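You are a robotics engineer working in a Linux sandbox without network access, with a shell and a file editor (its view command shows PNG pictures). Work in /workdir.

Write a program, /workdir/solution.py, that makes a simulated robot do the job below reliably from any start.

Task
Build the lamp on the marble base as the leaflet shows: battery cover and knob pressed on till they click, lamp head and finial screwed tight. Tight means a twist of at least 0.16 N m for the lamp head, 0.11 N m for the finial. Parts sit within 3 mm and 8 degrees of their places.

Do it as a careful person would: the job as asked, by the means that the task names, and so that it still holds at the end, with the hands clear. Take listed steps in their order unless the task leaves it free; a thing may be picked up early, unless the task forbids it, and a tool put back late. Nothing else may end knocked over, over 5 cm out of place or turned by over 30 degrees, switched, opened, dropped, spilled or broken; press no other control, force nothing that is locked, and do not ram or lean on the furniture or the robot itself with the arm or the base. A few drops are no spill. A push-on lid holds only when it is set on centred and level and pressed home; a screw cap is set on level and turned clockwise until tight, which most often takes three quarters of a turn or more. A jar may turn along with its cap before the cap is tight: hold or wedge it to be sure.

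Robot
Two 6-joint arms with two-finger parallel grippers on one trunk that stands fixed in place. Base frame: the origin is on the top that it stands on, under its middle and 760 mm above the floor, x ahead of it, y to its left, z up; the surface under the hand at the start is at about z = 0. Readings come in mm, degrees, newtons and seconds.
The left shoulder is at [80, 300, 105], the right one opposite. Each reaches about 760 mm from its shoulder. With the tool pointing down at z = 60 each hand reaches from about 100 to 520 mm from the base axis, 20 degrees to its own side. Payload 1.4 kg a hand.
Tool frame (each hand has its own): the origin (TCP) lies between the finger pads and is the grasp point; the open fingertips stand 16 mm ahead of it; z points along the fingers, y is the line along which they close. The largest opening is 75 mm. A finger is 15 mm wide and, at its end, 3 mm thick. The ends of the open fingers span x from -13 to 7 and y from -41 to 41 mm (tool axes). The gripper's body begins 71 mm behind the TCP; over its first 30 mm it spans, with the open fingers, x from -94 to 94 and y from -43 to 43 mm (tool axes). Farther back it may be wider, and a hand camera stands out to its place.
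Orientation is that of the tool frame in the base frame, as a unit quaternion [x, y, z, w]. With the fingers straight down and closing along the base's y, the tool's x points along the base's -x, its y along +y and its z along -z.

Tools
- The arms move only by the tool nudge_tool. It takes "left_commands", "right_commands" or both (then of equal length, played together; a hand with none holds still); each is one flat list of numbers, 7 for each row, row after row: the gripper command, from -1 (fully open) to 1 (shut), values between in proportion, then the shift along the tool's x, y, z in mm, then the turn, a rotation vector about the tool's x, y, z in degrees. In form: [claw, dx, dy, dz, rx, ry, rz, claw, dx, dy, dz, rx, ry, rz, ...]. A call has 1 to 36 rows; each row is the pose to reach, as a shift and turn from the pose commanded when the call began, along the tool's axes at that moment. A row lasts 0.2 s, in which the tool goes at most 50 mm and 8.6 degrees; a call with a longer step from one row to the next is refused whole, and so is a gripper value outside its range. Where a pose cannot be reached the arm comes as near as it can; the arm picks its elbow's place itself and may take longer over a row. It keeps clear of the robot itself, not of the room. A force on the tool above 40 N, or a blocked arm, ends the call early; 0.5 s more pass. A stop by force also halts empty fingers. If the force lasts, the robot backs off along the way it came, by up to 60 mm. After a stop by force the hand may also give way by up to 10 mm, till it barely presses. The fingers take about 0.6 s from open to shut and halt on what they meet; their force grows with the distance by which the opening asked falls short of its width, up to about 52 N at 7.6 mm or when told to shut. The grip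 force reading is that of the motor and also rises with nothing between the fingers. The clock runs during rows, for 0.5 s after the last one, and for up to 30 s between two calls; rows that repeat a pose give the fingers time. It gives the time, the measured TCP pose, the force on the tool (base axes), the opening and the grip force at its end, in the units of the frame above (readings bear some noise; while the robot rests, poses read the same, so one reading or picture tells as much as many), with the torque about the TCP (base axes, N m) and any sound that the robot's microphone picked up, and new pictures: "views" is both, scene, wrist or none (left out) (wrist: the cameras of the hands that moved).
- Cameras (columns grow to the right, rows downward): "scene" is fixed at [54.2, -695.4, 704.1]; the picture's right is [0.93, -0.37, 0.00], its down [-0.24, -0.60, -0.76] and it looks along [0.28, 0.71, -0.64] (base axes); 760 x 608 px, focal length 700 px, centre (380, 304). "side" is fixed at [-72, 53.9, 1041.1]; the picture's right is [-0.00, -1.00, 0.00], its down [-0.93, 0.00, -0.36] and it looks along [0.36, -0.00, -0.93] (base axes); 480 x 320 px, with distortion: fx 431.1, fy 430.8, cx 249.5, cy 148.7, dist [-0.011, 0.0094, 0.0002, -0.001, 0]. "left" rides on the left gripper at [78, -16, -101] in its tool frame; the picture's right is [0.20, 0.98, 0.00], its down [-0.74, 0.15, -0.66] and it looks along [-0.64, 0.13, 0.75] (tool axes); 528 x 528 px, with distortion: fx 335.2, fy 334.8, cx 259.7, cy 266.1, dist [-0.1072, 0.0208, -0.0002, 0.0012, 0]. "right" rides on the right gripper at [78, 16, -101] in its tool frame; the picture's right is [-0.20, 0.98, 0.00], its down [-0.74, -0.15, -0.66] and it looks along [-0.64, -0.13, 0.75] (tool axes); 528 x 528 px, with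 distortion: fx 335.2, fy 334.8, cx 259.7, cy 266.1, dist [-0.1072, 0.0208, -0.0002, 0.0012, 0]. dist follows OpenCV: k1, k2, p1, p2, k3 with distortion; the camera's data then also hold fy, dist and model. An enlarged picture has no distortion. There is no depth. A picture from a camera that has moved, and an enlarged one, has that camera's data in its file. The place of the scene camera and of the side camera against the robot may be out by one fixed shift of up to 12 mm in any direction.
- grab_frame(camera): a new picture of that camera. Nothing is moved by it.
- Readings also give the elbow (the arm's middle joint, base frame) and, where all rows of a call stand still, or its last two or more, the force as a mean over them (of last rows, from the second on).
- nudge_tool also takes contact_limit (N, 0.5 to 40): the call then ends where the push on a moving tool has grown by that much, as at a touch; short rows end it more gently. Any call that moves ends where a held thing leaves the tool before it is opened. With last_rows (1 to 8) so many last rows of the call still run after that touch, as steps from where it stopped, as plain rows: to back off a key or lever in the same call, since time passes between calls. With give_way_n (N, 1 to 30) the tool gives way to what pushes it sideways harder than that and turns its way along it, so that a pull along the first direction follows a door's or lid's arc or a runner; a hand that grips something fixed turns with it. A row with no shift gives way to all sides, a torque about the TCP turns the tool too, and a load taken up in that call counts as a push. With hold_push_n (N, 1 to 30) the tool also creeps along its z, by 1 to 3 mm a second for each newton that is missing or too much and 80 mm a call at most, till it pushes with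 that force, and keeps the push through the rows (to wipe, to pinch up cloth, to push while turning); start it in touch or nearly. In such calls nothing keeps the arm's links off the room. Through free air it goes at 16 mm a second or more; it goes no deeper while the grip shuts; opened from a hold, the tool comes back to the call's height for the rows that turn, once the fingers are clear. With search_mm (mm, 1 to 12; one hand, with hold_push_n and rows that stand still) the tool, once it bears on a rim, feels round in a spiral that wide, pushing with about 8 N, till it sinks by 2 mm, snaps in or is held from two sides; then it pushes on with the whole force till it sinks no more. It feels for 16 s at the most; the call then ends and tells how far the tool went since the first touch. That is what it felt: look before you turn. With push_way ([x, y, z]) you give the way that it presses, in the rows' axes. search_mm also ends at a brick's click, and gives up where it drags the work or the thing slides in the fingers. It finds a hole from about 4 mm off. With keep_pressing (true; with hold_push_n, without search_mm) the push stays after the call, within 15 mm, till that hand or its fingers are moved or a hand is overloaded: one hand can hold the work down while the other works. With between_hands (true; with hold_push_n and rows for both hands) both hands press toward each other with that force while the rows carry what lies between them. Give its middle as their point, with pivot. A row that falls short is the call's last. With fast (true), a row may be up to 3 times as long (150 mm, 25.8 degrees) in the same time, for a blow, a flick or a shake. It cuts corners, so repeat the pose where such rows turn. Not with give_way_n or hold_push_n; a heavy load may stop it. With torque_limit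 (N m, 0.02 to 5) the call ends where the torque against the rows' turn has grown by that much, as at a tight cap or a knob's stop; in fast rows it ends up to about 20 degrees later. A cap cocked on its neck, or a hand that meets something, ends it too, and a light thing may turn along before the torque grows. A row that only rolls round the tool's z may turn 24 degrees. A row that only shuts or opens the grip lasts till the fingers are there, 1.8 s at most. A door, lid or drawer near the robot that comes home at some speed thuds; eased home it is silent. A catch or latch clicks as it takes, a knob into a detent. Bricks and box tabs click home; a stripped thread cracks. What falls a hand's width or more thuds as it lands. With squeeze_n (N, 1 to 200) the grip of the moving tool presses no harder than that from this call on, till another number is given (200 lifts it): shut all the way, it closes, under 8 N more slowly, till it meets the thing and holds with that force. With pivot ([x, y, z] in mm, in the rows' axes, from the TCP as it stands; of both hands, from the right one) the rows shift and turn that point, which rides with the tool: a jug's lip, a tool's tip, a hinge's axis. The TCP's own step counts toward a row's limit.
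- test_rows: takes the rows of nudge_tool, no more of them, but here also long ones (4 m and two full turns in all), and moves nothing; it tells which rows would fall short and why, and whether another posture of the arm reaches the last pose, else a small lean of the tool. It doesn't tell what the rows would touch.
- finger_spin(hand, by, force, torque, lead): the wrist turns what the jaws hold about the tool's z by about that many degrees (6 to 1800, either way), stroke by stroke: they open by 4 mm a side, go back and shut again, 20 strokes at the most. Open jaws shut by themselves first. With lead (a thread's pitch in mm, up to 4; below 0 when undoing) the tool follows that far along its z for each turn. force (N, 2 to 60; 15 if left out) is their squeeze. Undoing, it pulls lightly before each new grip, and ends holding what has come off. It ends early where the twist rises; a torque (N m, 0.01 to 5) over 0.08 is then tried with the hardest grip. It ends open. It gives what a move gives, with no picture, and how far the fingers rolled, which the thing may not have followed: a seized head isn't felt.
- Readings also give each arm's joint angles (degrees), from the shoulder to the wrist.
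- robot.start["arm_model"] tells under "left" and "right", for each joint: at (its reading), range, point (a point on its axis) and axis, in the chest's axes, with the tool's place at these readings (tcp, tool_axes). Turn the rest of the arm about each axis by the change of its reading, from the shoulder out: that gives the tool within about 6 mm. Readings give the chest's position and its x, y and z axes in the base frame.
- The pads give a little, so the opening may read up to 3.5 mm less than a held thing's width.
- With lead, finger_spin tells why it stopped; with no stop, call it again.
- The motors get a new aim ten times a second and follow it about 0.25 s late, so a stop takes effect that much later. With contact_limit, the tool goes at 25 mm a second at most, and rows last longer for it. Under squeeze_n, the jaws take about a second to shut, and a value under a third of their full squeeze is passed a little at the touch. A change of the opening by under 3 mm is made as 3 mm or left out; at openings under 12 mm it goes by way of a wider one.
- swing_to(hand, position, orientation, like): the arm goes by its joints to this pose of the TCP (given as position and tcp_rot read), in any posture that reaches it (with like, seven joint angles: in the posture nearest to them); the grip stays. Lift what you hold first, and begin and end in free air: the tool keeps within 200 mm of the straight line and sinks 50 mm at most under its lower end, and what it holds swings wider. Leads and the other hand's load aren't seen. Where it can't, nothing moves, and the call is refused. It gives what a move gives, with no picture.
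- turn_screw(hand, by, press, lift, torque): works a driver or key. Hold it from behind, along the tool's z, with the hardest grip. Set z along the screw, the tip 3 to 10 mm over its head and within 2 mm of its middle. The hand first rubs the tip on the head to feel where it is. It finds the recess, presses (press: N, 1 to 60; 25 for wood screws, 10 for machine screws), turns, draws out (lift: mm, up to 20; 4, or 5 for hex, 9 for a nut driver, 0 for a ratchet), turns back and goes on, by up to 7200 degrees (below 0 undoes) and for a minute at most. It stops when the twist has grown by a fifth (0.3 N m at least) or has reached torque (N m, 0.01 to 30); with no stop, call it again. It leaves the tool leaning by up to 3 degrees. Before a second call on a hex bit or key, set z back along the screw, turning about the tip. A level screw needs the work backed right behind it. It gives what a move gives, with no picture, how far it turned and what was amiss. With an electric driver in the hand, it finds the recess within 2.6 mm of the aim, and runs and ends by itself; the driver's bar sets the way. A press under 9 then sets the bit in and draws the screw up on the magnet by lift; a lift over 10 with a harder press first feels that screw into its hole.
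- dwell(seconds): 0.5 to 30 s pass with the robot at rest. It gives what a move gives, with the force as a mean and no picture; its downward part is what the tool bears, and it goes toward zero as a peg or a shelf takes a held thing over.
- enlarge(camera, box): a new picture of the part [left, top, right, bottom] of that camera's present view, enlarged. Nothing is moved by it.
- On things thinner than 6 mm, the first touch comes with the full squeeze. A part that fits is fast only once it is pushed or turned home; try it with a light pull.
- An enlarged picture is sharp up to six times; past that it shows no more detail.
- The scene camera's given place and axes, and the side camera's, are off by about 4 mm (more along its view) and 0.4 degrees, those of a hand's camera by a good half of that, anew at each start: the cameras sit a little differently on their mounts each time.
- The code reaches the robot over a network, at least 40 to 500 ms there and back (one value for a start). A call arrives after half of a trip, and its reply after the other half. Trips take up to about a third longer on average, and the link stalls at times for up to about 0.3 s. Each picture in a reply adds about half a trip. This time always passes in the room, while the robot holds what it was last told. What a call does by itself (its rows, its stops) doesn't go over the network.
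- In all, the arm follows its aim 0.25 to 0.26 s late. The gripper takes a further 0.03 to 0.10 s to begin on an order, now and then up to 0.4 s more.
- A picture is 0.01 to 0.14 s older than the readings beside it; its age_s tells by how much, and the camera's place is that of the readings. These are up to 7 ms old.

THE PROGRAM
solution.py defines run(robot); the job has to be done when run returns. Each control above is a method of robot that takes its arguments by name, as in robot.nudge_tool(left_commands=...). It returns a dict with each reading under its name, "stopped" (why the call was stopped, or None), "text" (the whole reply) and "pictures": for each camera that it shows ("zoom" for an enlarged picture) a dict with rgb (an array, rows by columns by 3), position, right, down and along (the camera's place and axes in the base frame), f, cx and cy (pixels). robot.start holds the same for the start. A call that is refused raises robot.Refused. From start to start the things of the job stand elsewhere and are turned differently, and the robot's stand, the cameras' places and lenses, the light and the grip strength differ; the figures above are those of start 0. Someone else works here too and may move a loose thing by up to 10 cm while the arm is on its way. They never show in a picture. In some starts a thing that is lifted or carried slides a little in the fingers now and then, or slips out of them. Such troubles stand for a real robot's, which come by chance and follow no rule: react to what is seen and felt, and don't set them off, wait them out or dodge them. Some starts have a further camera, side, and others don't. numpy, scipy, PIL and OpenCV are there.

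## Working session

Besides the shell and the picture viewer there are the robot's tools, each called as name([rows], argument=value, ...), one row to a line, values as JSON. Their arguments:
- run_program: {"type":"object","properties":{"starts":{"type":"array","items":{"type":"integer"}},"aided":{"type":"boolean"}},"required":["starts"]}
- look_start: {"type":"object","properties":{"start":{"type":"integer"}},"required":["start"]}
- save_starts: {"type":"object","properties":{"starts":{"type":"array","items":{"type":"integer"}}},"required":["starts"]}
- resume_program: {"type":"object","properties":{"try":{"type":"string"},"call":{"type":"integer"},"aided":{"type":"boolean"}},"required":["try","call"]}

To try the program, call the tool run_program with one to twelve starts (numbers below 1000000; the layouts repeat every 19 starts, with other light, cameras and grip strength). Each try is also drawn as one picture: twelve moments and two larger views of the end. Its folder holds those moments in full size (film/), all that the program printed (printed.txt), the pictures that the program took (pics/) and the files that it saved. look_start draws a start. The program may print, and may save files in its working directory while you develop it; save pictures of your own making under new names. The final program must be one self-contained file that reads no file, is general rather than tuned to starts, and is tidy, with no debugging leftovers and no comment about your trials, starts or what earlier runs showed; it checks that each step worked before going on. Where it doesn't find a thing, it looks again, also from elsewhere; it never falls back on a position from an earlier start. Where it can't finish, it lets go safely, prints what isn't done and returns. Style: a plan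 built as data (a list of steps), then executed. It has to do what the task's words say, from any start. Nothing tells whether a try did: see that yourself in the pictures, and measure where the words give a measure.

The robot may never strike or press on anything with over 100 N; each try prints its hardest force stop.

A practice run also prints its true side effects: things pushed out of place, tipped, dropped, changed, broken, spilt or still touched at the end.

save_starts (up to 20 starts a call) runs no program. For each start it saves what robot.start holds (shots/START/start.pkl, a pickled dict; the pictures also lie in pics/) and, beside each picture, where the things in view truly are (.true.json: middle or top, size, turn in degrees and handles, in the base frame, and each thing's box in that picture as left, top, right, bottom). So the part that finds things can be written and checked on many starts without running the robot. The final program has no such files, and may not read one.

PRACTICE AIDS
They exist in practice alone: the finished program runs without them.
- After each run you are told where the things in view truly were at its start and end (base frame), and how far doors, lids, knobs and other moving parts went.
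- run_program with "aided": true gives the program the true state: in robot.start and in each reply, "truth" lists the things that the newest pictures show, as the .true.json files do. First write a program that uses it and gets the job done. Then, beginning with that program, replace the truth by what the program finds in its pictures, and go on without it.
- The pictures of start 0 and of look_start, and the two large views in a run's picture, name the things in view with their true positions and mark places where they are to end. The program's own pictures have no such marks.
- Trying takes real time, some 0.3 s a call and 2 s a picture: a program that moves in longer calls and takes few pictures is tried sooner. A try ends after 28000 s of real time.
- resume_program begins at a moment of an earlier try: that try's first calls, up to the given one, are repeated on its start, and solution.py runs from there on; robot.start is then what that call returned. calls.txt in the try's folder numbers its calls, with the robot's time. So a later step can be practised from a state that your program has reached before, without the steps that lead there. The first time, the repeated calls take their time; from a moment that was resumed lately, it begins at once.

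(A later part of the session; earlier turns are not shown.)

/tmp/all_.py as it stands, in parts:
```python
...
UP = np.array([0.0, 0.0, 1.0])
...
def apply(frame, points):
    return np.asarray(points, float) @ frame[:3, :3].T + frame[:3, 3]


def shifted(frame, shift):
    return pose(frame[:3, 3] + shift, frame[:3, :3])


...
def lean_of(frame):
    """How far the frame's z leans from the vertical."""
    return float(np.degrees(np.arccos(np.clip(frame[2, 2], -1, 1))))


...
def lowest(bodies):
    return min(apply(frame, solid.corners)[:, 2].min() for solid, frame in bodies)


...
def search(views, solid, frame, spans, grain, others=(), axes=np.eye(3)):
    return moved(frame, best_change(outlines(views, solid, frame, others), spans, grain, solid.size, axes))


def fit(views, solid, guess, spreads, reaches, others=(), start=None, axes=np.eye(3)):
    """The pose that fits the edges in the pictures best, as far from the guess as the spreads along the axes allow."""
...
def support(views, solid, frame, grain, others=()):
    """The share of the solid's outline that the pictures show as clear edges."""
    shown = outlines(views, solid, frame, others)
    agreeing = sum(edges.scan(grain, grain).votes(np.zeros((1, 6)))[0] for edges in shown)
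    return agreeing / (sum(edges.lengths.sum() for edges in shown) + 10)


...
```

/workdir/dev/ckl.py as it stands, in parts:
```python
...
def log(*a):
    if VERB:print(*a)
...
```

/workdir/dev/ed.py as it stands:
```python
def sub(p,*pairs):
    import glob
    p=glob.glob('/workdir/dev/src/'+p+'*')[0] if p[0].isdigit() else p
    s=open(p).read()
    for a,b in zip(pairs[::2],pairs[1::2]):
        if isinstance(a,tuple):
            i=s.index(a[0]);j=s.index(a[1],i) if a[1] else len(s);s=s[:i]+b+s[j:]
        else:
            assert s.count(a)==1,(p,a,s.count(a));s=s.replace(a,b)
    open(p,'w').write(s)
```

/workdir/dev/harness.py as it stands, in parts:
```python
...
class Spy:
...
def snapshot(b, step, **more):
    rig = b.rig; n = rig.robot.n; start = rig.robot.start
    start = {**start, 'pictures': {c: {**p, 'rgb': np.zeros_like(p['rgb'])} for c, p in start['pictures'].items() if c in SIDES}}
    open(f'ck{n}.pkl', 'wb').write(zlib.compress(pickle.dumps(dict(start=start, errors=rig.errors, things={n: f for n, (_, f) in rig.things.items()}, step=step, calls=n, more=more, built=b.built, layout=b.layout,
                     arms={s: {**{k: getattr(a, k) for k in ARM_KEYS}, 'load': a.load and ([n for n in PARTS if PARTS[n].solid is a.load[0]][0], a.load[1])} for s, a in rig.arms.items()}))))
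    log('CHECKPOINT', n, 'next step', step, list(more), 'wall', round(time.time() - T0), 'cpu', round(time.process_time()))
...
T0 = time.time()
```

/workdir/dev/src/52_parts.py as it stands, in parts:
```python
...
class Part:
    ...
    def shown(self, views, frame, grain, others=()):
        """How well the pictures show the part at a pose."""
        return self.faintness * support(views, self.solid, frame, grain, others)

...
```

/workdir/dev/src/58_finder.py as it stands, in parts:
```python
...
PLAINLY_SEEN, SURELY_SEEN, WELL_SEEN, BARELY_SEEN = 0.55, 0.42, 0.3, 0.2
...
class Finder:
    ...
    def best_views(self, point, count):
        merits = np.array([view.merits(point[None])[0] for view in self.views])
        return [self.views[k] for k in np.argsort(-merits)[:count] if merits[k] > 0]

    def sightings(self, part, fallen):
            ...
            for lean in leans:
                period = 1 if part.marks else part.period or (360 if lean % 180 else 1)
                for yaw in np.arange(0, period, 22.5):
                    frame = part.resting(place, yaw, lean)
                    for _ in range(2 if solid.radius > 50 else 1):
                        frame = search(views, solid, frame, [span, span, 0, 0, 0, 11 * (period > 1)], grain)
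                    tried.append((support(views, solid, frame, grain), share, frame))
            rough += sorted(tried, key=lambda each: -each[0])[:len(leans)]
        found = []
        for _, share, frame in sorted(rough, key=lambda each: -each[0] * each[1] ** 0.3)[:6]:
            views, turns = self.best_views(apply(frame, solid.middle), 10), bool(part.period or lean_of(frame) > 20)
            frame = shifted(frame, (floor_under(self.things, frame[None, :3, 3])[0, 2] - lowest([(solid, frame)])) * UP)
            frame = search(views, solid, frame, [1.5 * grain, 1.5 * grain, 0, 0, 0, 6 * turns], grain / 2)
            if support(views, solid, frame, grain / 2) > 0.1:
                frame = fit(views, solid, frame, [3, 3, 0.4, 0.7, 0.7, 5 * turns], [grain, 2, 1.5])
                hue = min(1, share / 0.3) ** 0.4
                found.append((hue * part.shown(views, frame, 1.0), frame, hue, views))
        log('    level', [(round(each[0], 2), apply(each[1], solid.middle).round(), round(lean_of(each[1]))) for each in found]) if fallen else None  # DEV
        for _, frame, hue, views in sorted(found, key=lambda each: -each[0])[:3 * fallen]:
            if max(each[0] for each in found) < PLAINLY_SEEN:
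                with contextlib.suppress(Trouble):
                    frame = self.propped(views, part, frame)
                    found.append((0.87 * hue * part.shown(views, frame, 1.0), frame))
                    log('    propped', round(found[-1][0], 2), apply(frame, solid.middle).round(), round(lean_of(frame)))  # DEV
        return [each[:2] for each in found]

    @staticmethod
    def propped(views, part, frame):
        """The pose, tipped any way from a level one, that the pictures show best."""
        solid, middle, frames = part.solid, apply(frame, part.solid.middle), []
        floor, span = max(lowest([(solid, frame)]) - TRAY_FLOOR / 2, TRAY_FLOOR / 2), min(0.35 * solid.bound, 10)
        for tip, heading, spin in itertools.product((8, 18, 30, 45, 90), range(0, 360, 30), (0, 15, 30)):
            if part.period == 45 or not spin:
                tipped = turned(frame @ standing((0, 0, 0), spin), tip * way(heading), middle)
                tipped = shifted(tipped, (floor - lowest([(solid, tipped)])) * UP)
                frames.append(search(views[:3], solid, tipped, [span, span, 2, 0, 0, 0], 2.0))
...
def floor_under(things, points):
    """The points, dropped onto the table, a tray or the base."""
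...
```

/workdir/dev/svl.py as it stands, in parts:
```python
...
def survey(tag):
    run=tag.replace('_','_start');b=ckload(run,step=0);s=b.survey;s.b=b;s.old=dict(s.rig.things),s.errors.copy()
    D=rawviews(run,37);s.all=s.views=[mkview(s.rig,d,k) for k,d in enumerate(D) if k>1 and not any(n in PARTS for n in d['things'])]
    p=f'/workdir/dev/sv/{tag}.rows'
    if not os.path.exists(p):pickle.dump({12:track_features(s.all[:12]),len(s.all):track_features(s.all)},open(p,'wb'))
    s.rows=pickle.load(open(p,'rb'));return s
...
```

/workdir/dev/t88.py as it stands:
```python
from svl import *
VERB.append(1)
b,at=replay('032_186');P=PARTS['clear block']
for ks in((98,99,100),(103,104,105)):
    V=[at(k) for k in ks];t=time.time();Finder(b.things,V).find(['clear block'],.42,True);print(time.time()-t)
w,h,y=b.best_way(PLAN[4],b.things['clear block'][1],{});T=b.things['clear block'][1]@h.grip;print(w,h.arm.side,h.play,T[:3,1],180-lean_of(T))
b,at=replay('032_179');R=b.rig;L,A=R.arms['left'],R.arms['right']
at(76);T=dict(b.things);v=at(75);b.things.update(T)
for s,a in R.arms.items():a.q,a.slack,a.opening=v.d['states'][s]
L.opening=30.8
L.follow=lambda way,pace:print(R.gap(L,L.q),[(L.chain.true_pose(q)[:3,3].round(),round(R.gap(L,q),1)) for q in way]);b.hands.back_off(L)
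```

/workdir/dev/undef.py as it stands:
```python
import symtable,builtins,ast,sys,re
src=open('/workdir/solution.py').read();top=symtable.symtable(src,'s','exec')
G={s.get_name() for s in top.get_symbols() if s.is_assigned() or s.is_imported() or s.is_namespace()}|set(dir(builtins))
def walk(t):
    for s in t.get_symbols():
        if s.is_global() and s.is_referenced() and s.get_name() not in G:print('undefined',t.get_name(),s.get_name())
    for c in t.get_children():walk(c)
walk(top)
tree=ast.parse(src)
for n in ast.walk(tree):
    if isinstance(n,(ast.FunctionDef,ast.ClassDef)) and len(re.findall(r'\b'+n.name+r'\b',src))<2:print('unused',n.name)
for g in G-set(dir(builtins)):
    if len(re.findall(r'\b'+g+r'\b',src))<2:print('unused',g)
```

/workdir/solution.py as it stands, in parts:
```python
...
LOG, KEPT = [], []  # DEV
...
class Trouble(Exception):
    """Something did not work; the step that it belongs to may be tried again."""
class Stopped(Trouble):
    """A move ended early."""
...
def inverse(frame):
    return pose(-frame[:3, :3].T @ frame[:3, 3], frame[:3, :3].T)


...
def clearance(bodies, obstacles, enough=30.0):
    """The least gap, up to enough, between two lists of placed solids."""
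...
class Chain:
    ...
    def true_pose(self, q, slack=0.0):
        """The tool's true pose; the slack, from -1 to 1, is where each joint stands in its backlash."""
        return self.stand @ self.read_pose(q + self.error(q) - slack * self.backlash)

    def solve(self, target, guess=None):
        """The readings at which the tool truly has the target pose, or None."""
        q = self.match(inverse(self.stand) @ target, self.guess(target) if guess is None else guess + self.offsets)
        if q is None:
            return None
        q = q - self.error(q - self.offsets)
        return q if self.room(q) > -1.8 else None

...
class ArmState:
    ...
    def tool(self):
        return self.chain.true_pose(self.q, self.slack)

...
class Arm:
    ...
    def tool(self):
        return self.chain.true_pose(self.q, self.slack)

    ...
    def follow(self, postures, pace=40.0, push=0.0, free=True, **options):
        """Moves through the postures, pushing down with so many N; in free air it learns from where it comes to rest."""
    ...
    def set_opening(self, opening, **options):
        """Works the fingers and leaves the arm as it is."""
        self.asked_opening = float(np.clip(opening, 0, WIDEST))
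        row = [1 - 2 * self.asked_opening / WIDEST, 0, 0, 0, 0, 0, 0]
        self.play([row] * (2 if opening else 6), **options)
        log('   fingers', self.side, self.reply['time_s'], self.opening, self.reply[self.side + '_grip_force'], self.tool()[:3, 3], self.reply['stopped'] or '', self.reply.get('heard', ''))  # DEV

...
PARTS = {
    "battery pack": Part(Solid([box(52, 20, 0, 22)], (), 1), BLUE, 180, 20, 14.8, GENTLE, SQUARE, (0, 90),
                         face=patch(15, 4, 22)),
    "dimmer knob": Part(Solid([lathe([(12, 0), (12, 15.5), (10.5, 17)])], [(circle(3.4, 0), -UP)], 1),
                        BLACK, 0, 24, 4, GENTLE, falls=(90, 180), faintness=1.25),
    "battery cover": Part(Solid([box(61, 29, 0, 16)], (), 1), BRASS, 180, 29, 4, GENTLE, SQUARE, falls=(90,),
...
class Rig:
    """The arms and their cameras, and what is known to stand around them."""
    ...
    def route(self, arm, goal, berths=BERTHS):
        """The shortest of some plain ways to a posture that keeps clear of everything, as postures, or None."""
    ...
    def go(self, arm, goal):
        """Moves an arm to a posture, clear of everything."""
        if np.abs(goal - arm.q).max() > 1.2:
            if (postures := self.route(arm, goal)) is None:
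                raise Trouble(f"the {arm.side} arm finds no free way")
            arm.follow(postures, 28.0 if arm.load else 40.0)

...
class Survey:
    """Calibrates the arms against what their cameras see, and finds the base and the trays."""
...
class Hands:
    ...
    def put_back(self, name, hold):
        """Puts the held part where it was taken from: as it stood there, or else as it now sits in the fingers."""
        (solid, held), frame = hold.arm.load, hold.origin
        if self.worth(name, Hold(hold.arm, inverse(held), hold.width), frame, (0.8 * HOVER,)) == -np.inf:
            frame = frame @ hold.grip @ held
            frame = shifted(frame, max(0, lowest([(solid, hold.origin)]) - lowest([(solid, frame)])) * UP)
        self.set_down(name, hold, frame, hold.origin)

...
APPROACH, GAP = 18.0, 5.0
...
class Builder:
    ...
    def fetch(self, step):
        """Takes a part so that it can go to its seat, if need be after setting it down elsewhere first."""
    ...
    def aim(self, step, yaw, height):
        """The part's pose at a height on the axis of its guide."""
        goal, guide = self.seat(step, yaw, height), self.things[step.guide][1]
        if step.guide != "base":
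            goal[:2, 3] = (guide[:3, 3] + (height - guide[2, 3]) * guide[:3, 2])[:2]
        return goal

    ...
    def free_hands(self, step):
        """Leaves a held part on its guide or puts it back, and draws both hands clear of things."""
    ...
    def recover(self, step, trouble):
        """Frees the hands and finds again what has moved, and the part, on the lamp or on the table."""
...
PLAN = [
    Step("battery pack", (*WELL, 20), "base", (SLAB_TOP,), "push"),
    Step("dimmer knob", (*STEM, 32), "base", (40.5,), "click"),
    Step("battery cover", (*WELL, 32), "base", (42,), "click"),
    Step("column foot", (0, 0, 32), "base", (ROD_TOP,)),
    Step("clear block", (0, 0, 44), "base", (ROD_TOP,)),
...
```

```bash
cd /workdir/dev; cat > p_.py <<'EOF'
from ed import sub
sub('58',
("        found = []\n        for _, share, frame in sorted(rough", "    @staticmethod\n    def propped"),
'''        found, places = [], []
        for _, share, frame in sorted(rough, key=lambda each: -each[0] * each[1] ** 0.3)[:6]:
            middle, hue = apply(frame, solid.middle), min(1, share / 0.3) ** 0.4
            views, turns = self.best_views(middle, 10), bool(part.period or lean_of(frame) > 20)
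            frame = shifted(frame, (floor_under(self.things, frame[None, :3, 3])[0, 2] - lowest([(solid, frame)])) * UP)
            frame = search(views, solid, frame, [1.5 * grain, 1.5 * grain, 0, 0, 0, 6 * turns], grain / 2)
            if support(views, solid, frame, grain / 2) > 0.1:
                frame = fit(views, solid, frame, [3, 3, 0.4, 0.7, 0.7, 5 * turns], [grain, 2, 1.5])
                found.append((hue * part.shown(views, frame, 1.0), frame))
            if fallen and all(np.linalg.norm(middle - other) > 10 for other, *_ in places):
                places.append((middle, hue, views, frame))
        log('    level', [(round(each[0], 2), apply(each[1], solid.middle).round(), round(lean_of(each[1]))) for each in found]) if fallen else None  # DEV
        for _, hue, views, frame in places:
            if all(sure < PLAINLY_SEEN for sure, _ in found):
                with contextlib.suppress(Trouble):
                    frame = self.propped(views, part, frame)
                    found.append((0.8 * hue * part.shown(views, frame, 1.0), frame))
                    log('    propped', round(found[-1][0], 2), apply(frame, solid.middle).round(), round(lean_of(frame)))  # DEV
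        return found

''')
EOF
python3 p_.py; cat ckl.py | head -30; time python3 t88.py
```

```text
# offline rig from a checkpoint: from ckl import *; b=ckload('020_start118',531)
import glob,pickle,zlib,types,os
os.environ['OMP_NUM_THREADS']='1'
_src=''.join(open(f).read() for f in sorted(glob.glob('/workdir/dev/src/*.py')))+open('/workdir/dev/harness.py').read()
open('/tmp/all_.py','w').write(_src)
exec(compile(_src,'/tmp/all_.py','exec'))
def log(*a):
    if VERB:print(*a)
VERB=[]
def keep(*a):KEPT.append(1)
def show(*a,**k):pass
def cks(run):return {pickle.loads(zlib.decompress(open(f,'rb').read()))['step']:int(f.split('ck')[-1][:-4]) for f in glob.glob(f'/workdir/runs/{run}/ck*.pkl')}
def ckload(run,n=None,step=None):
    global CK
    n=n or cks(run)[step]
    CK=pickle.loads(zlib.decompress(open(f'/workdir/runs/{run}/ck{n}.pkl','rb').read()))
    d=os.getcwd();os.chdir('/tmp');b,ck=restore(types.SimpleNamespace(Refused=Exception));os.chdir(d);return b
    level [(np.float64(0.25), array([ 276., -111.,   13.]), 0), (np.float64(0.29), array([223., 118.,  18.]), 1), (np.float64(0.36), array([424.,  48.,  45.]), 0), (np.float64(0.3), array([456.,  76.,  13.]), 0), (np.float64(0.27), array([250., 153.,  18.]), 0), (np.float64(0.28), array([ 562., -163.,   13.]), 0)]
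    propped 0.55 [ 273. -111.   21.] 27
  found clear block [ 273.59 -116.63    9.53] 4 27 0.55
21.73330569267273
    level [(np.float64(0.33), array([252., 179.,  18.]), 0), (np.float64(0.26), array([ 276., -108.,   13.]), 0), (np.float64(0.38), array([ 566., -149.,   13.]), 0), (np.float64(0.31), array([359.,  32.,  45.]), 0), (np.float64(0.31), array([537., 217.,  13.]), 0), (np.float64(0.29), array([395.,  34.,  45.]), 0)]
    propped 0.32 [258. 183.  14.] 6
    propped 0.59 [ 273. -111.   21.] 27
  found clear block [ 273.44 -116.8     9.84] 5 27 0.59
30.327204942703247
-15.958391895617446 right 13.0 [-0.95  0.26 -0.18] 17.92165049519747
2.4957941888614172 [(array([421.,   9.,  67.]), np.float64(1.5)), (array([423.,   7.,  78.]), np.float64(11.0)), (array([424.,   6.,  89.]), np.float64(17.5)), (array([426.,   5., 100.]), np.float64(19.0)), (array([427.,   4., 112.]), np.float64(20.7)), (array([427.,   3., 123.]), np.float64(22.4)), (array([428.,   3., 135.]), np.float64(24.7))]
real	0m53.945s
user	0m53.249s
sys	0m0.692s
```

```bash
cd /workdir/dev; python3 undef.py; for r in ../runs/02[68]_* ../runs/032_*; do echo "== $(basename $r): $(grep -m1 CHECKPOINT $r/log.txt | sed 's/.*wall/wall/') | $(grep CHECKPOINT $r/log.txt | tail -1 | sed 's/.*wall/wall/')"; grep TROUBLE $r/log.txt | cut -c1-70 | uniq -c | head -4; done; grep -n -B12 -m1 TROUBLE ../runs/032_start186/log.txt | cut -c1-200
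```

```text
undefined restore CK
unused restore
unused __len__
unused __getattr__
unused restore
unused base64
== 026_start152: wall 965 cpu 162 | wall 3945 cpu 408
== 026_start153: wall 1132 cpu 164 | wall 4232 cpu 434
      1 TROUBLE the dimmer knob is 4.6 mm off its seat ['    self.check(step)'
      1 TROUBLE the dimmer knob is 5.8 mm off its seat ['    self.check(step)'
      1 TROUBLE the lamp head is not where it was ['    tool = self.locate(arm
== 026_start154: wall 1305 cpu 210 | wall 2361 cpu 362
      1 TROUBLE the left arm stopped in row 8 (left hand): the held thing left
      1 TROUBLE the left arm stopped in row 9 (left hand): the held thing left
      1 TROUBLE the battery pack is not where it was ['    tool = self.locate(
      1 TROUBLE no grip takes the clear block to its seat ['    hold, yaw = se
== 026_start155: wall 1125 cpu 162 | wall 4080 cpu 372
      1 TROUBLE the battery pack is 3.3 mm off its seat ['    self.check(step)
      1 TROUBLE the left arm stopped in row 19 (left hand): the held thing lef
== 026_start156: wall 1430 cpu 238 | wall 5301 cpu 557
      2 TROUBLE the battery cover does not go on ['    self.attempt(step)', ' 
      1 TROUBLE the battery cover does not go home ['    self.press(arm, step,
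      1 TROUBLE the right arm stopped in row 8 (right hand): the held thing le
      1 TROUBLE the diffuser tube is not where it was ['    if arm.settle(self
== 026_start157: wall 1038 cpu 160 | wall 4730 cpu 481
      1 TROUBLE the right arm stopped in row 7 (right hand): the held thing le
      1 TROUBLE the lamp head is not where it was ['    tool = self.locate(arm
      1 TROUBLE the right arm stopped in row 6 (right hand): the held thing le
== 026_start159: wall 945 cpu 152 | wall 3860 cpu 421
== 026_start160: wall 1127 cpu 164 | wall 4733 cpu 463
      1 TROUBLE the right arm stopped in row 6 (right hand): the held thing le
      1 TROUBLE the diffuser tube is not in the fingers as it should be ['    
      1 TROUBLE the diffuser tube is not where it was ['    tool = self.locate
      1 TROUBLE the lampshade is 3.0 mm off its seat ['    self.check(step)', 
== 026_start163: wall 1246 cpu 193 | wall 3414 cpu 376
      1 TROUBLE the column foot is not in the fingers as it should be ['    if
      1 TROUBLE the first ring is not in the fingers as it should be ['    if 
      1 TROUBLE the amber block is not where it was ['    if arm.settle(self.l
      1 TROUBLE the amber block does not go on ['    self.attempt(step)', '  F
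== 026_start164: wall 1190 cpu 178 | wall 4751 cpu 448
      1 TROUBLE the left arm does not reach [325. 400.  34.] ['    arm.glide(s
      1 TROUBLE the right arm stopped in row 7 (right hand): the held thing le
      1 TROUBLE the right arm does not reach [394.   1. 200.] ['    arm.glide(
      1 TROUBLE the diffuser tube is not in the fingers as it should be ['    
== 026_start168: wall 1135 cpu 164 | wall 4115 cpu 449
      2 TROUBLE the fingers missed the column foot ['    self.close(name, hold
== 026_start169: wall 1143 cpu 173 | wall 4020 cpu 428
      1 TROUBLE the column foot is not where it was ['    tool = self.locate(a
      1 TROUBLE the third ring is not where it was ['    if arm.settle(self.lo
== 028_start158: wall 1326 cpu 186 | wall 4762 cpu 445
== 028_start161: wall 1342 cpu 190 | wall 4846 cpu 461
== 028_start162: wall 1248 cpu 182 | wall 4061 cpu 429
== 028_start165: wall 1288 cpu 181 | wall 4595 cpu 435
      1 TROUBLE the right arm stopped in row 8 (right hand): the held thing le
== 028_start166: wall 1303 cpu 194 | wall 4423 cpu 452
      1 TROUBLE the right arm stopped in row 4 (right hand): the held thing le
== 028_start167: wall 1256 cpu 191 | wall 4862 cpu 483
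== 028_start170: wall 1277 cpu 191 | wall 4289 cpu 434
== 028_start173: wall 1249 cpu 179 | wall 4273 cpu 445
== 028_start175: wall 1274 cpu 184 | wall 4755 cpu 481
      1 TROUBLE the right arm stopped in row 8 (right hand): the held thing le
      1 TROUBLE the third ring is not where it was ['    tool = self.locate(ar
== 028_start176: wall 1059 cpu 184 | wall 4474 cpu 469
      1 TROUBLE the lamp head is not where it was ['    tool = self.locate(arm
      1 TROUBLE the right arm stopped in row 7 (right hand): the held thing le
      2 TROUBLE the finial does not go on ['    self.attempt(step)', '  File "
      3 TROUBLE the left arm does not reach [204. 216.  63.] ['    self.rig.re
== 028_start182: wall 1241 cpu 179 | wall 4635 cpu 502
      1 TROUBLE the lampshade is not where it was ['    tool = self.locate(arm
== 028_start187: wall 1275 cpu 184 | wall 4703 cpu 499
      1 TROUBLE the left arm stopped in row 8 (left hand): the held thing left
== 032_start171: wall 1310 cpu 187 | wall 5527 cpu 438
      1 TROUBLE the dimmer knob is not where it was ['    tool = self.locate(a
== 032_start172: wall 1292 cpu 178 | wall 5568 cpu 423
      1 TROUBLE the left arm stopped in row 8 (left hand): the held thing left
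== 032_start174: wall 1044 cpu 178 | wall 4954 cpu 397
== 032_start177: wall 1314 cpu 196 | wall 5506 cpu 484
      1 TROUBLE the finial is not where it was ['    tool = self.locate(arm, n
== 032_start178: wall 1303 cpu 184 | wall 1983 cpu 237
      1 TROUBLE the right arm did not arrive ['    self.halt("did not arrive")
      7 TROUBLE no grip reaches the column foot on the lamp ['    self.attempt
== 032_start179: wall 1332 cpu 183 | wall 6047 cpu 498
      1 TROUBLE the dimmer knob is not where it was ['    tool = self.locate(a
      2 TROUBLE the left arm did not arrive ['    self.halt("did not arrive")'
      1 TROUBLE the dimmer knob is not where it was ['    tool = self.locate(a
      1 TROUBLE the column foot is not where it was ['    if arm.settle(self.l
== 032_start180: wall 1378 cpu 196 | wall 5530 cpu 470
      1 TROUBLE the fingers do not get to the red bead ['    self.straddle(nam
== 032_start181: wall 1277 cpu 180 | wall 5805 cpu 469
      1 TROUBLE the right arm stopped in row 8 (right hand): the held thing le
      1 TROUBLE the third ring is not where it was ['    tool = self.locate(ar
      1 TROUBLE the right arm stopped in row 7 (right hand): the held thing le
== 032_start183: wall 1359 cpu 190 | wall 5263 cpu 425
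== 032_start184: wall 1297 cpu 178 | wall 5352 cpu 422
      1 TROUBLE the battery cover does not go home ['    self.press(arm, step,
      1 TROUBLE the column foot is not where it was ['    tool = self.locate(a
== 032_start185: wall 1363 cpu 189 | wall 5803 cpu 466
== 032_start186: wall 1199 cpu 186 | wall 2273 cpu 275
      1 TROUBLE the right arm stopped in row 9 (right hand): the held thing le
      1 TROUBLE the clear block is not where it was ['    tool = self.locate(a
      1 TROUBLE the clear block is not where it was ['    if arm.settle(self.l
      1 TROUBLE no grip takes the clear block to its seat ['    hold, yaw = se
700-     tap [ 0.    0.    0.   -0.71 -0.42  0.  ] gone [-0.02  0.02 -0.01 -0.62 -0.69  0.1 ]
701-     settle miss [ 1.06 -0.1   0.08 -0.71 -0.31  0.02]
702-   fingers right 623.5 47.5 26.5 [ 248.14 -151.84   26.39]  
703-   send right 8 625.9 [ 247.76 -151.45   64.89] lag [ 0.08 -0.93 -1.05  0.68  0.18 -0.04] F [-0.3, -0.2, -2.8] 47.5  
704-     follow short [ 0.    0.17  0.12  0.21  0.   -0.  ] ways [ 0. -1. -1.  1.  0.  0.] weight 0.48
705-  picture 97 right
706-    inspect clear block [-0.46 -0.36  0.27] [-0.13 -0.14  0.  ] held y 0.12 support 0.71
707-   send left 18 630.8 [271.   268.18 281.58] lag [ 0.09 -0.23  0.69 -1.13 -0.27 -0.77] F [0.8, -1.0, 2.0] 36.4  
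708-     follow short [-0.28 -0.4  -0.3  -0.2  -0.32  0.1 ] ways [-1. -1.  1. -1. -1. -1.] weight 0.0
709-   HALT right 635.1 [275.07 -99.2  121.06] F [-1.2, -0.5, 0.0] 1.8 stopped in row 9 (right hand): the held thing left the tool
710-   swing 636.0 [ 0.02 -0.02  0.03 -0.05 -0.01 -0.01]
711-   swing 637.1 [ 0.09  0.08 -0.07  0.04  0.01  0.1 ]
712:TROUBLE the right arm stopped in row 9 (right hand): the held thing left the tool ['    self.halt(self.reply["stopped"].split(";")[0])', '  File "solution.py", line 746, in halt']
```

```bash
cd /workdir/dev; cat exp.py | head -60
```

```text
Calibration priors fixed (stand pitch -1 etc.): dev/cal/K.pkl = (errors, things) for layout K; good to 0.5mm, scale +0.4%.
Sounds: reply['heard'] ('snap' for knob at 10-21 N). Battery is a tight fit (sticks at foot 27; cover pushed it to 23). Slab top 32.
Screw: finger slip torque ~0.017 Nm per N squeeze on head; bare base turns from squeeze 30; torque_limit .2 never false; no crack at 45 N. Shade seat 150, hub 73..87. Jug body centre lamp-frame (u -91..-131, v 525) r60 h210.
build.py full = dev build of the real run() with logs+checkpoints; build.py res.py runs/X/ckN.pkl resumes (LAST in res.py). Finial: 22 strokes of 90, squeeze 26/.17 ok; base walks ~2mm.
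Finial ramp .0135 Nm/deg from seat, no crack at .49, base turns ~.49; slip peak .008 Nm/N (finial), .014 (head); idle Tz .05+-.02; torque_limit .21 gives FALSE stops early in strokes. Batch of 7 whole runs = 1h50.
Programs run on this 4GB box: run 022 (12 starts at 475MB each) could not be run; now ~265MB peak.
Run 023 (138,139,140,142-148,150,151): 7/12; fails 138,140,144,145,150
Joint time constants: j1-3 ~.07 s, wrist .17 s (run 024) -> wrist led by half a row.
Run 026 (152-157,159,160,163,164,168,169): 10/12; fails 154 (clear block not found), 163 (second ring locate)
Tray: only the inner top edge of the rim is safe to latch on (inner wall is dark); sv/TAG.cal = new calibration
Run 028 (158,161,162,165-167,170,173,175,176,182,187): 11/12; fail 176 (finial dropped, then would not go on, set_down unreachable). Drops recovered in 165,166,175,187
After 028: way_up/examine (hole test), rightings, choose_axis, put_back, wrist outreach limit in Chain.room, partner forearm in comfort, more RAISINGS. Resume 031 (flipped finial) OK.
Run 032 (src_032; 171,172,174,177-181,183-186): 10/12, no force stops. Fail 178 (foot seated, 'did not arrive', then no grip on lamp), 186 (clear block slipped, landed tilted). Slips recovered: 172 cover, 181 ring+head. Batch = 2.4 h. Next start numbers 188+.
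def run(robot):
    b, ck = restore(robot)
    try:
        for a in b.rig.arms.values():
            a.take(robot.start); a.swing(a.q)
        a.set_opening(30); b.hands.back_off(a)
        b.survey.seek(['finial'])
        b.do(PLAN[14]); b.rig.rest()
    except Exception: log(traceback.format_exc()); print(traceback.format_exc()[-200:])
ATTEMPTS = 3
```

```bash
cd /workdir; python3 - <<'EOF'
import json,glob,pickle
f=sorted(glob.glob('shots/0/pics/*scene.true.json')+glob.glob('shots/0/*scene*.true.json'));print(f)
d=json.load(open(f[0]));print(str(d)[:700])
s=pickle.load(open('runs/010_start1/start.pkl','rb'));print([ (t.get('name')) for t in s['truth']]);print(s['truth'][3])
EOF
cat dev/src/50_models.py; cat dev/src/35_fit.py | head -150
```

```text
['shots/0/pics/000_scene.true.json']
{'time_s': 0.0, 'things': [{'name': 'column foot', 'centre': [285.0, -199.0, 11.0], 'size': [44.0, 44.0, 12.0], 'yaw': -108.0, 'tilt': 0, 'foot_top_z': [5.0, 17.0], 'box': [393, 433, 428, 465]}, {'name': 'clear block', 'centre': [306.0, -280.0, 18.0], 'size': [52.0, 52.0, 26.0], 'yaw': -95.0, 'tilt': 0, 'foot_top_z': [5.0, 31.0], 'box': [433, 469, 476, 514]}, {'name': 'spacer ring', 'centre': [321.0, -136.0, 10.0], 'size': [24.0, 24.0, 10.0], 'yaw': -129.0, 'tilt': 0, 'foot_top_z': [5.0, 15.0], 'box': [407, 396, 425, 414]}, {'name': 'amber block', 'centre': [505.0, -103.0, 17.0], 'size': [46.0, 46.0, 24.0], 'yaw': -84.0, 'tilt': 0, 'foot_top_z': [5.0, 29.0], 'box': [510, 335, 521, 361]}, {'n
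['column foot', 'clear block', 'spacer ring', 'amber block', 'spacer ring', 'green block', 'spacer ring', 'red bead', 'battery pack', 'diffuser tube', 'lampshade', 'battery cover', 'dimmer knob', 'lamp head', 'finial', 'lamp parts tray']
{'name': 'amber block', 'centre': [408.0, -102.0, 17.0], 'size': [46.0, 46.0, 24.0], 'yaw': -93.0, 'tilt': 0, 'foot_top_z': [5.0, 29.0]}


# ---------------------------------------------------------------- the things on the table

SLAB_TOP, ROD_TOP, WELL, STEM = 32.0, 170.0, (0.0, -52.0), (0.0, 52.0)
BASE = Solid([box(110, 150, 2, SLAB_TOP),
              lathe([(4, SLAB_TOP), (4, ROD_TOP - 2.3), (2.8, ROD_TOP)], 24),
              lathe([(3, SLAB_TOP), (3, SLAB_TOP + 8), (2.5, SLAB_TOP + 8.5)], 16, STEM)],
             [(oblong(54, 22, SLAB_TOP, WELL), UP)], faint_above=ROD_TOP - 3)
TRAY_FLOOR = 5.0
RAILS = [box(330, 6, 0, 11, (0, 117)), box(330, 6, 0, 11, (0, -117)), box(6, 240, 0, 11, (162, 0)),
         box(6, 240, 0, 11, (-162, 0))]
TRAY = Solid(RAILS + [box(329, 239, 0, TRAY_FLOOR)], [(oblong(318, 228, TRAY_FLOOR), UP)], spacing=4)
TRAY_RIM = Solid(RAILS, spacing=4)
TRAY_BESIDE_BASE = {"left": (-40.0, 230.0), "right": (-30.0, -235.0)}

# Room that the hands keep out of: behind the base, where the leaflet leans, and past the trays.
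BEHIND_BASE = Solid([np.array([[x, y, z] for x, z in ((132, 0), (400, 0), (400, 290), (305, 290)) for y in (-225, 225)])],
                    spacing=15)
KETTLE_ROOM = np.array([[x, y, z] for x, y in ((58, 190), (85, 165), (460, 165), (460, 400), (0, 400), (15, 280))
                        for z in (0, 270)])
JUG_ROOM = np.vstack([lathe([(64, 0), (64, 85), (55, 215)], 16, (x, 299)) for x in (-92, -64)])
PAST_TRAY = {"left": Solid([KETTLE_ROOM, JUG_ROOM], spacing=15),
             "right": Solid([box(700, 200, 0, 100, (0, -360))], spacing=15)}
UNSEEN_PARTS = Solid([box(470, 380, 0, 95)], spacing=15)
UNSEEN_LAMP = Solid([lathe([(125, 0), (125, 190)], 12)], spacing=15)
MAST = Solid([lathe([(65, 0), (65, 60)], 12), box(120, 70, 0, 500, (-30, 0))], spacing=15)
ARM_FOOT = Solid([lathe([(73, 0), (73, 145)], 16), box(92, 210, 0, 60)], spacing=10)


# ---------------------------------------------------------------- fitting

FAINT_EDGE, CLEAR_EDGE, RUN = 0.012, 0.04, 6.0


def refine(misses, spreads, scales, values=None, worth=1.0):
    """The values that make the misses small. Their spreads hold them near zero; misses over a scale count less."""
    spreads = np.asarray(spreads, float)
    values = np.zeros(len(spreads)) if values is None else values
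    for scale in scales:
        now = misses(values)
        slope = np.array([misses(values + step) - now for step in np.diag(spreads) * 1e-4]).T * 1e4
        weights = worth / (scale ** 2 + now ** 2)
        firmness = slope.T @ (weights[:, None] * slope) + np.eye(len(spreads))
        values = values - spreads * np.linalg.solve(firmness, slope.T @ (weights * now) + values / spreads)
    misses(values)
    return values


class Outline:
    """The edges that a placed solid should show in a view, and what the picture has beside them."""

    def __init__(self, view, solid, frame, others=(), chosen=None):
        points, runs = solid.outline(apply(inverse(frame), view.eye))
        kept = view.sees(apply(frame, points), others, own=solid)
        if chosen is not None:
            kept &= chosen(points)
        self.view, self.frame, self.points = view, frame, points[kept]
        self.pixels = view.project(apply(frame, self.points))
        runs = view.project(apply(frame, self.points + runs[kept])) - self.pixels
        self.normals = unit(runs)[:, ::-1] * [1, -1]
        self.pixel_size = np.linalg.norm(apply(frame, self.points) - view.eye, axis=1) / view.focal[0]
        self.lengths = np.linalg.norm(runs, axis=1) * self.pixel_size
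        self.steps = self.heights = self.clarity = self.found = self.strength = None

    def __len__(self):
        return len(self.points)

    def scan(self, reach, blur):
        """Measures how clear an edge there is at each distance, up to so many mm, beside the expected ones."""
        size = np.median(self.pixel_size)
        blur = max(blur / size, 0.8)
        aside = round(3.3 * np.hypot(blur, 1) / blur)
        count = max(int(np.ceil(reach / size / (0.6 * blur))), aside)
        self.steps = np.arange(-count, count + 1) * 0.6 * blur
        trails = self.pixels[:, None] + self.steps[:, None] * self.normals[:, None]
        across, down = self.view.slopes(trails, blur)
        through = across * self.normals[:, None, :1] + down * self.normals[:, None, 1:]
        apart = (self.pixels[:, None] - self.pixels) * size
        sideways = (apart * self.normals).sum(2)
        near = np.exp(-(apart ** 2).sum(2) / RUN ** 2 - sideways ** 2 + 10 * (self.normals @ self.normals.T - 1))
        near = near * self.lengths + 1e-9
        near /= near.sum(1, keepdims=True)
        through = np.tensordot(near, through, 1)
        self.heights = np.linalg.norm(through, axis=2)
        padded = np.pad(through, ((0, 0), (aside, aside), (0, 0)), "edge")
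        shading = (padded[:, 2 * aside:] + padded[:, :-2 * aside]) / 2
        crisp = np.clip(((through - shading) * through).sum(2) / 0.6, 0, self.heights ** 2)
        clutter = near @ (across ** 2 + down ** 2).sum(2)
        self.clarity = crisp / (clutter + FAINT_EDGE ** 2) * self.heights / (self.heights + CLEAR_EDGE)
        return self

    def seek(self, reach):
        """Takes the best edge near each expected one."""
        self.scan(reach, reach / 5)
        before, here, after = self.heights[:, :-2], self.heights[:, 1:-1], self.heights[:, 2:]
        clarity = self.clarity[:, 1:-1] * (here >= before) * (here > after)
        best = np.arange(len(self)), (clarity * np.exp(-(self.steps[1:-1] / self.steps[-1]) ** 2)).argmax(1)
        part = (before - after)[best] / np.minimum(2 * (before - 2 * here + after)[best], -1e-9)
        self.found = self.steps[1:-1][best[1]] + np.clip(part, -0.5, 0.5) * (self.steps[1] - self.steps[0])
        self.strength = clarity[best] * self.lengths
        return self

    def offsets(self, frame):
        return ((self.view.project(apply(frame, self.points)) - self.pixels) * self.normals).sum(1)

    def misses(self, frame):
        """How far, in mm, the solid's edges lie from those found."""
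        return (self.offsets(frame) - self.found) * self.pixel_size

    def votes(self, changes):
        """The length of clear edge that agrees with each of these changes of the pose."""
        slope = np.array([self.offsets(moved(self.frame, step)) for step in np.eye(6)])
        places = np.rint((changes @ slope - self.steps[0]) / (self.steps[1] - self.steps[0])).astype(int)
        clarity = np.pad(self.clarity, ((0, 0), (1, 1)))
        return clarity[np.arange(len(self)), np.clip(places + 1, 0, len(self.steps) + 1)] @ self.lengths


def outlines(views, solid, frame, others=(), chosen=None):
    found = [Outline(view, solid, frame, others, chosen) for view in views]
    return [outline for outline in found if len(outline) > 5]


def moved(frame, values):
    """The pose, shifted by the first three values and turned by the last three about its own origin."""
    return pose(frame[:3, 3] + values[:3], turn(values[3:]) @ frame[:3, :3])


def best_change(shown, spans, grain, size, axes):
    """The change of pose within the spans along the axes, on a grid as fine as the grain, that suits the outlines best."""
    levers = np.r_[1, 1, 1, np.full(3, np.radians(size))]
    counts = np.ceil(np.array(spans) * levers / grain).astype(int)
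    grid = np.array(list(itertools.product(*[range(-n, n + 1) for n in counts])))
    changes = (grid * grain / levers) @ np.kron(np.eye(2), axes.T)
    votes = sum(edges.scan(np.linalg.norm(counts) * grain, grain).votes(changes) for edges in shown) + 1e-6
    return changes[np.argmax(votes * (1 - 0.1 * (grid ** 2).sum(1) / (counts @ counts)))]


def search(views, solid, frame, spans, grain, others=(), axes=np.eye(3)):
    return moved(frame, best_change(outlines(views, solid, frame, others), spans, grain, solid.size, axes))


def fit(views, solid, guess, spreads, reaches, others=(), start=None, axes=np.eye(3)):
    """The pose that fits the edges in the pictures best, as far from the guess as the spreads along the axes allow."""
    start = guess if start is None else start
    spreads, along = np.maximum(spreads, 1e-3), np.kron(np.eye(2), axes)
    values = np.r_[(start - guess)[:3, 3], turn_of(start @ inverse(guess))] @ along
    for reach in reaches:
        found = [each.seek(reach) for each in outlines(views, solid, moved(guess, along @ values), others)]
        if not found:
            raise Trouble("a thing is not in the picture")
        values = refine(lambda values: np.concatenate([each.misses(moved(guess, along @ values)) for each in found]),
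                        spreads, [reach, reach / 3, reach / 5], values, 0.1 * np.concatenate([each.strength for each in found]))
    return moved(guess, along @ values)


def relate(views, solid, guess, spreads, known, focus, span, axes=np.eye(3)):
    """The pose of a solid against known ones, above all near the focus; they set each view's camera right on the way."""
    cameras, along, starts = [view.pose for view in views], np.kron(np.eye(2), axes), []
    for view in views:
        for things, reach in ((known + [(solid, guess)], 9), (known, 6)):
            if shown := [edges for thing in things for edges in outlines([view], *thing, known + [(solid, guess)])]:
                change = best_change(shown, [reach, reach, 0, 0, 0, 0], reach / 15, 1, view.pose[:3, :3])
                view.pose = shifted(view.pose, -change[:3])
        starts.append(search([view], solid, guess, [span, span, 0, 0, 0, 0], 0.5, known, view.pose[:3, :3]))
    values = np.concatenate([np.zeros(6)] + [np.r_[view.eye - camera[:3, 3], 0, 0, 0] for view, camera in zip(views, cameras)])
    spreads = np.r_[np.maximum(spreads, 1e-3), np.tile([1.5, 1.5, 1.5, 0.3, 0.3, 0.3], len(views))]
    for reach in (1.2, 0.9, 0.6):
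        own = [edges.seek(reach) for view, start in zip(views, starts) for edges in outlines([view], solid, start, known)]
        rest = [edges.seek(reach) for thing in known for edges in outlines(views, *thing, known + [(solid, starts[0])])]

        def misses(values):
            for view, camera, error in zip(views, cameras, values[6:].reshape(-1, 6)):
                view.pose = shifted(turned(camera, error[3:], focus), error[:3])
            frame = moved(guess, along @ values[:6])
            return np.concatenate([edges.misses(frame) for edges in own] + [edges.misses(edges.frame) for edges in rest])

        if not own:
```

```bash
cd /workdir/dev; cat > drop_body.py <<'EOF'
def true_of(b, name, near):
    T = b.rig.robot.grab_frame(camera='scene').get('truth', [])
    T = [t for t in T if t['name'] == ('spacer ring' if 'ring' in name else name)]
    return min(T, key=lambda t: np.linalg.norm(np.array(t['centre']) - near), default=None)
def sure_fetch(b, step, setback=None):
    for _ in range(4):
        try:
            if setback:
                b.recover(step, setback)
                F = b.things[step.name][1] if step.name in b.things else b.survey.last_seen[step.name]
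                m = apply(F, PARTS[step.name].solid.middle); t = true_of(b, step.name, m)
                log('BELIEF', step.name, step.name in b.things, m.round(), round(lean_of(F)), 'TRUE', t and (t['centre'], t['tilt'], t['foot_top_z']))
            if step.name not in b.things:
                if _: return None
                raise Trouble('not in sight')
            return b.fetch(step)
        except Trouble as trouble:
            if setback and 'no grip' in str(trouble) and 'no grip' in str(setback): break
            setback = trouble; log('TROUBLE', trouble, traceback.format_exc().splitlines()[-5:-1:2])
    with contextlib.suppress(Trouble): b.free_hands(step)
def run(robot):
    robot = Spy(robot, robot.start, 0); pickle.dump(robot.start, open('start.pkl', 'wb'))
    rig = Rig(robot); b = Builder(rig, Survey(rig)); b.layout = -1
    me = min(JOBS, key=lambda j: np.abs(np.subtract(j[0], robot.start['left_position'] + robot.start['right_position'])).sum())
    rng = np.random.default_rng(me[2])
    b.survey.run(); snapshot(b, 0); res = []
    for k in me[1]:
        step = PLAN[k]
        if time.time() - T0 > LIMIT: break
        log('STEP', step.name)
        try:
            got = sure_fetch(b, step)
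            for n in range(2):
                if not got or time.time() - T0 > LIMIT + 100: break
                hold, yaw = got; arm = hold.arm
                rig.go(arm.partner, arm.partner.retreats[1])
                path = rig.route(arm, arm.chain.solve(b.aim(step, yaw, step.gates[0] + APPROACH) @ inverse(arm.load[1])))
                course = arm.course(path, 28.0)
                def room(i):
                    F = arm.chain.true_pose(course[i]) @ arm.load[1]; F = shifted(F, (5 - lowest([(arm.load[0], F)])) * UP)
                    return clearance([(arm.load[0], F)], [t for m, t in b.things.items() if m in PARTS and (k > 10 or m not in [s.name for s in PLAN[k:]])], 12)
                i = max(rng.permutation(np.arange(2, min(7, len(course) - 1))), key=room)
                arm.follow(course[:i + 1], 28.0)
                log('DROP', step.name, (arm.tool() @ arm.load[1])[:3, 3].round(), 'call', rig.robot.n, 'wall', round(time.time() - T0))
                arm.set_opening(min(75, hold.width + 30)); rig.robot.dwell(seconds=1)
                got = sure_fetch(b, step, Stopped('dropped'))
                if got:
                    F = got[0].arm.tool() @ got[0].arm.load[1]; m = apply(F, PARTS[step.name].solid.middle); t = true_of(b, step.name, m)
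                    log('HELD', step.name, 'picture', len(KEPT) - 1, m.round(), round(lean_of(F)), 'TRUE', t and (t['centre'], t['tilt']))
                else: log('LOST', step.name)
                res.append(step.name.split()[-1] + ('+' if got else '-'))
            if got: b.hands.put_back(step.name, got[0])
        except Exception:
            log('CRASH', traceback.format_exc()); res.append('crash')
            try: b.free_hands(step)
            except Exception: break
    print(*res)
EOF
cat > mkdrop.py <<'EOF'
import pickle,sys,glob
starts=[171,172,174,177,179,180,183,185]
W=[[4,1,11,5,14],[6,2,12,10,3],[8,0,14,7,13],[3,10,11,1,4],[4,2,14,9,12],[6,3,12,0,13],[8,1,11,10,2],[3,5,0,4,13]]
J=[]
for s,w in zip(starts,W):
    st=pickle.load(open(f'/workdir/runs/032_start{s}/start.pkl','rb'));J.append((st['left_position']+st['right_position'],w,s))
src=''.join(open(f).read() for f in sorted(glob.glob('/workdir/dev/src/*.py')))+'\n\n'+open('/workdir/dev/harness.py').read()+open('/workdir/dev/drop_body.py').read()+f'JOBS={J}\nLIMIT=3700\n'
compile(src,'s','exec');open('/workdir/solution.py','w').write(src)
EOF
python3 mkdrop.py; tail -3 ../solution.py | cut -c1-300
```

```text
    print(*res)
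JOBS=[([397.7, 293.3, 113.0, 397.9, -293.6, 120.8], [4, 1, 11, 5, 14], 171), ([398.0, 293.7, 109.0, 398.9, -293.8, 120.4], [6, 2, 12, 10, 3], 172), ([398.1, 293.3, 112.5, 398.0, -293.6, 120.8], [8, 0, 14, 7, 13], 174), ([398.5, 293.7, 112.7, 397.5, -293.3, 120.9], [3, 10, 11, 1, 4], 177), ([396.5, 2
LIMIT=3700
```

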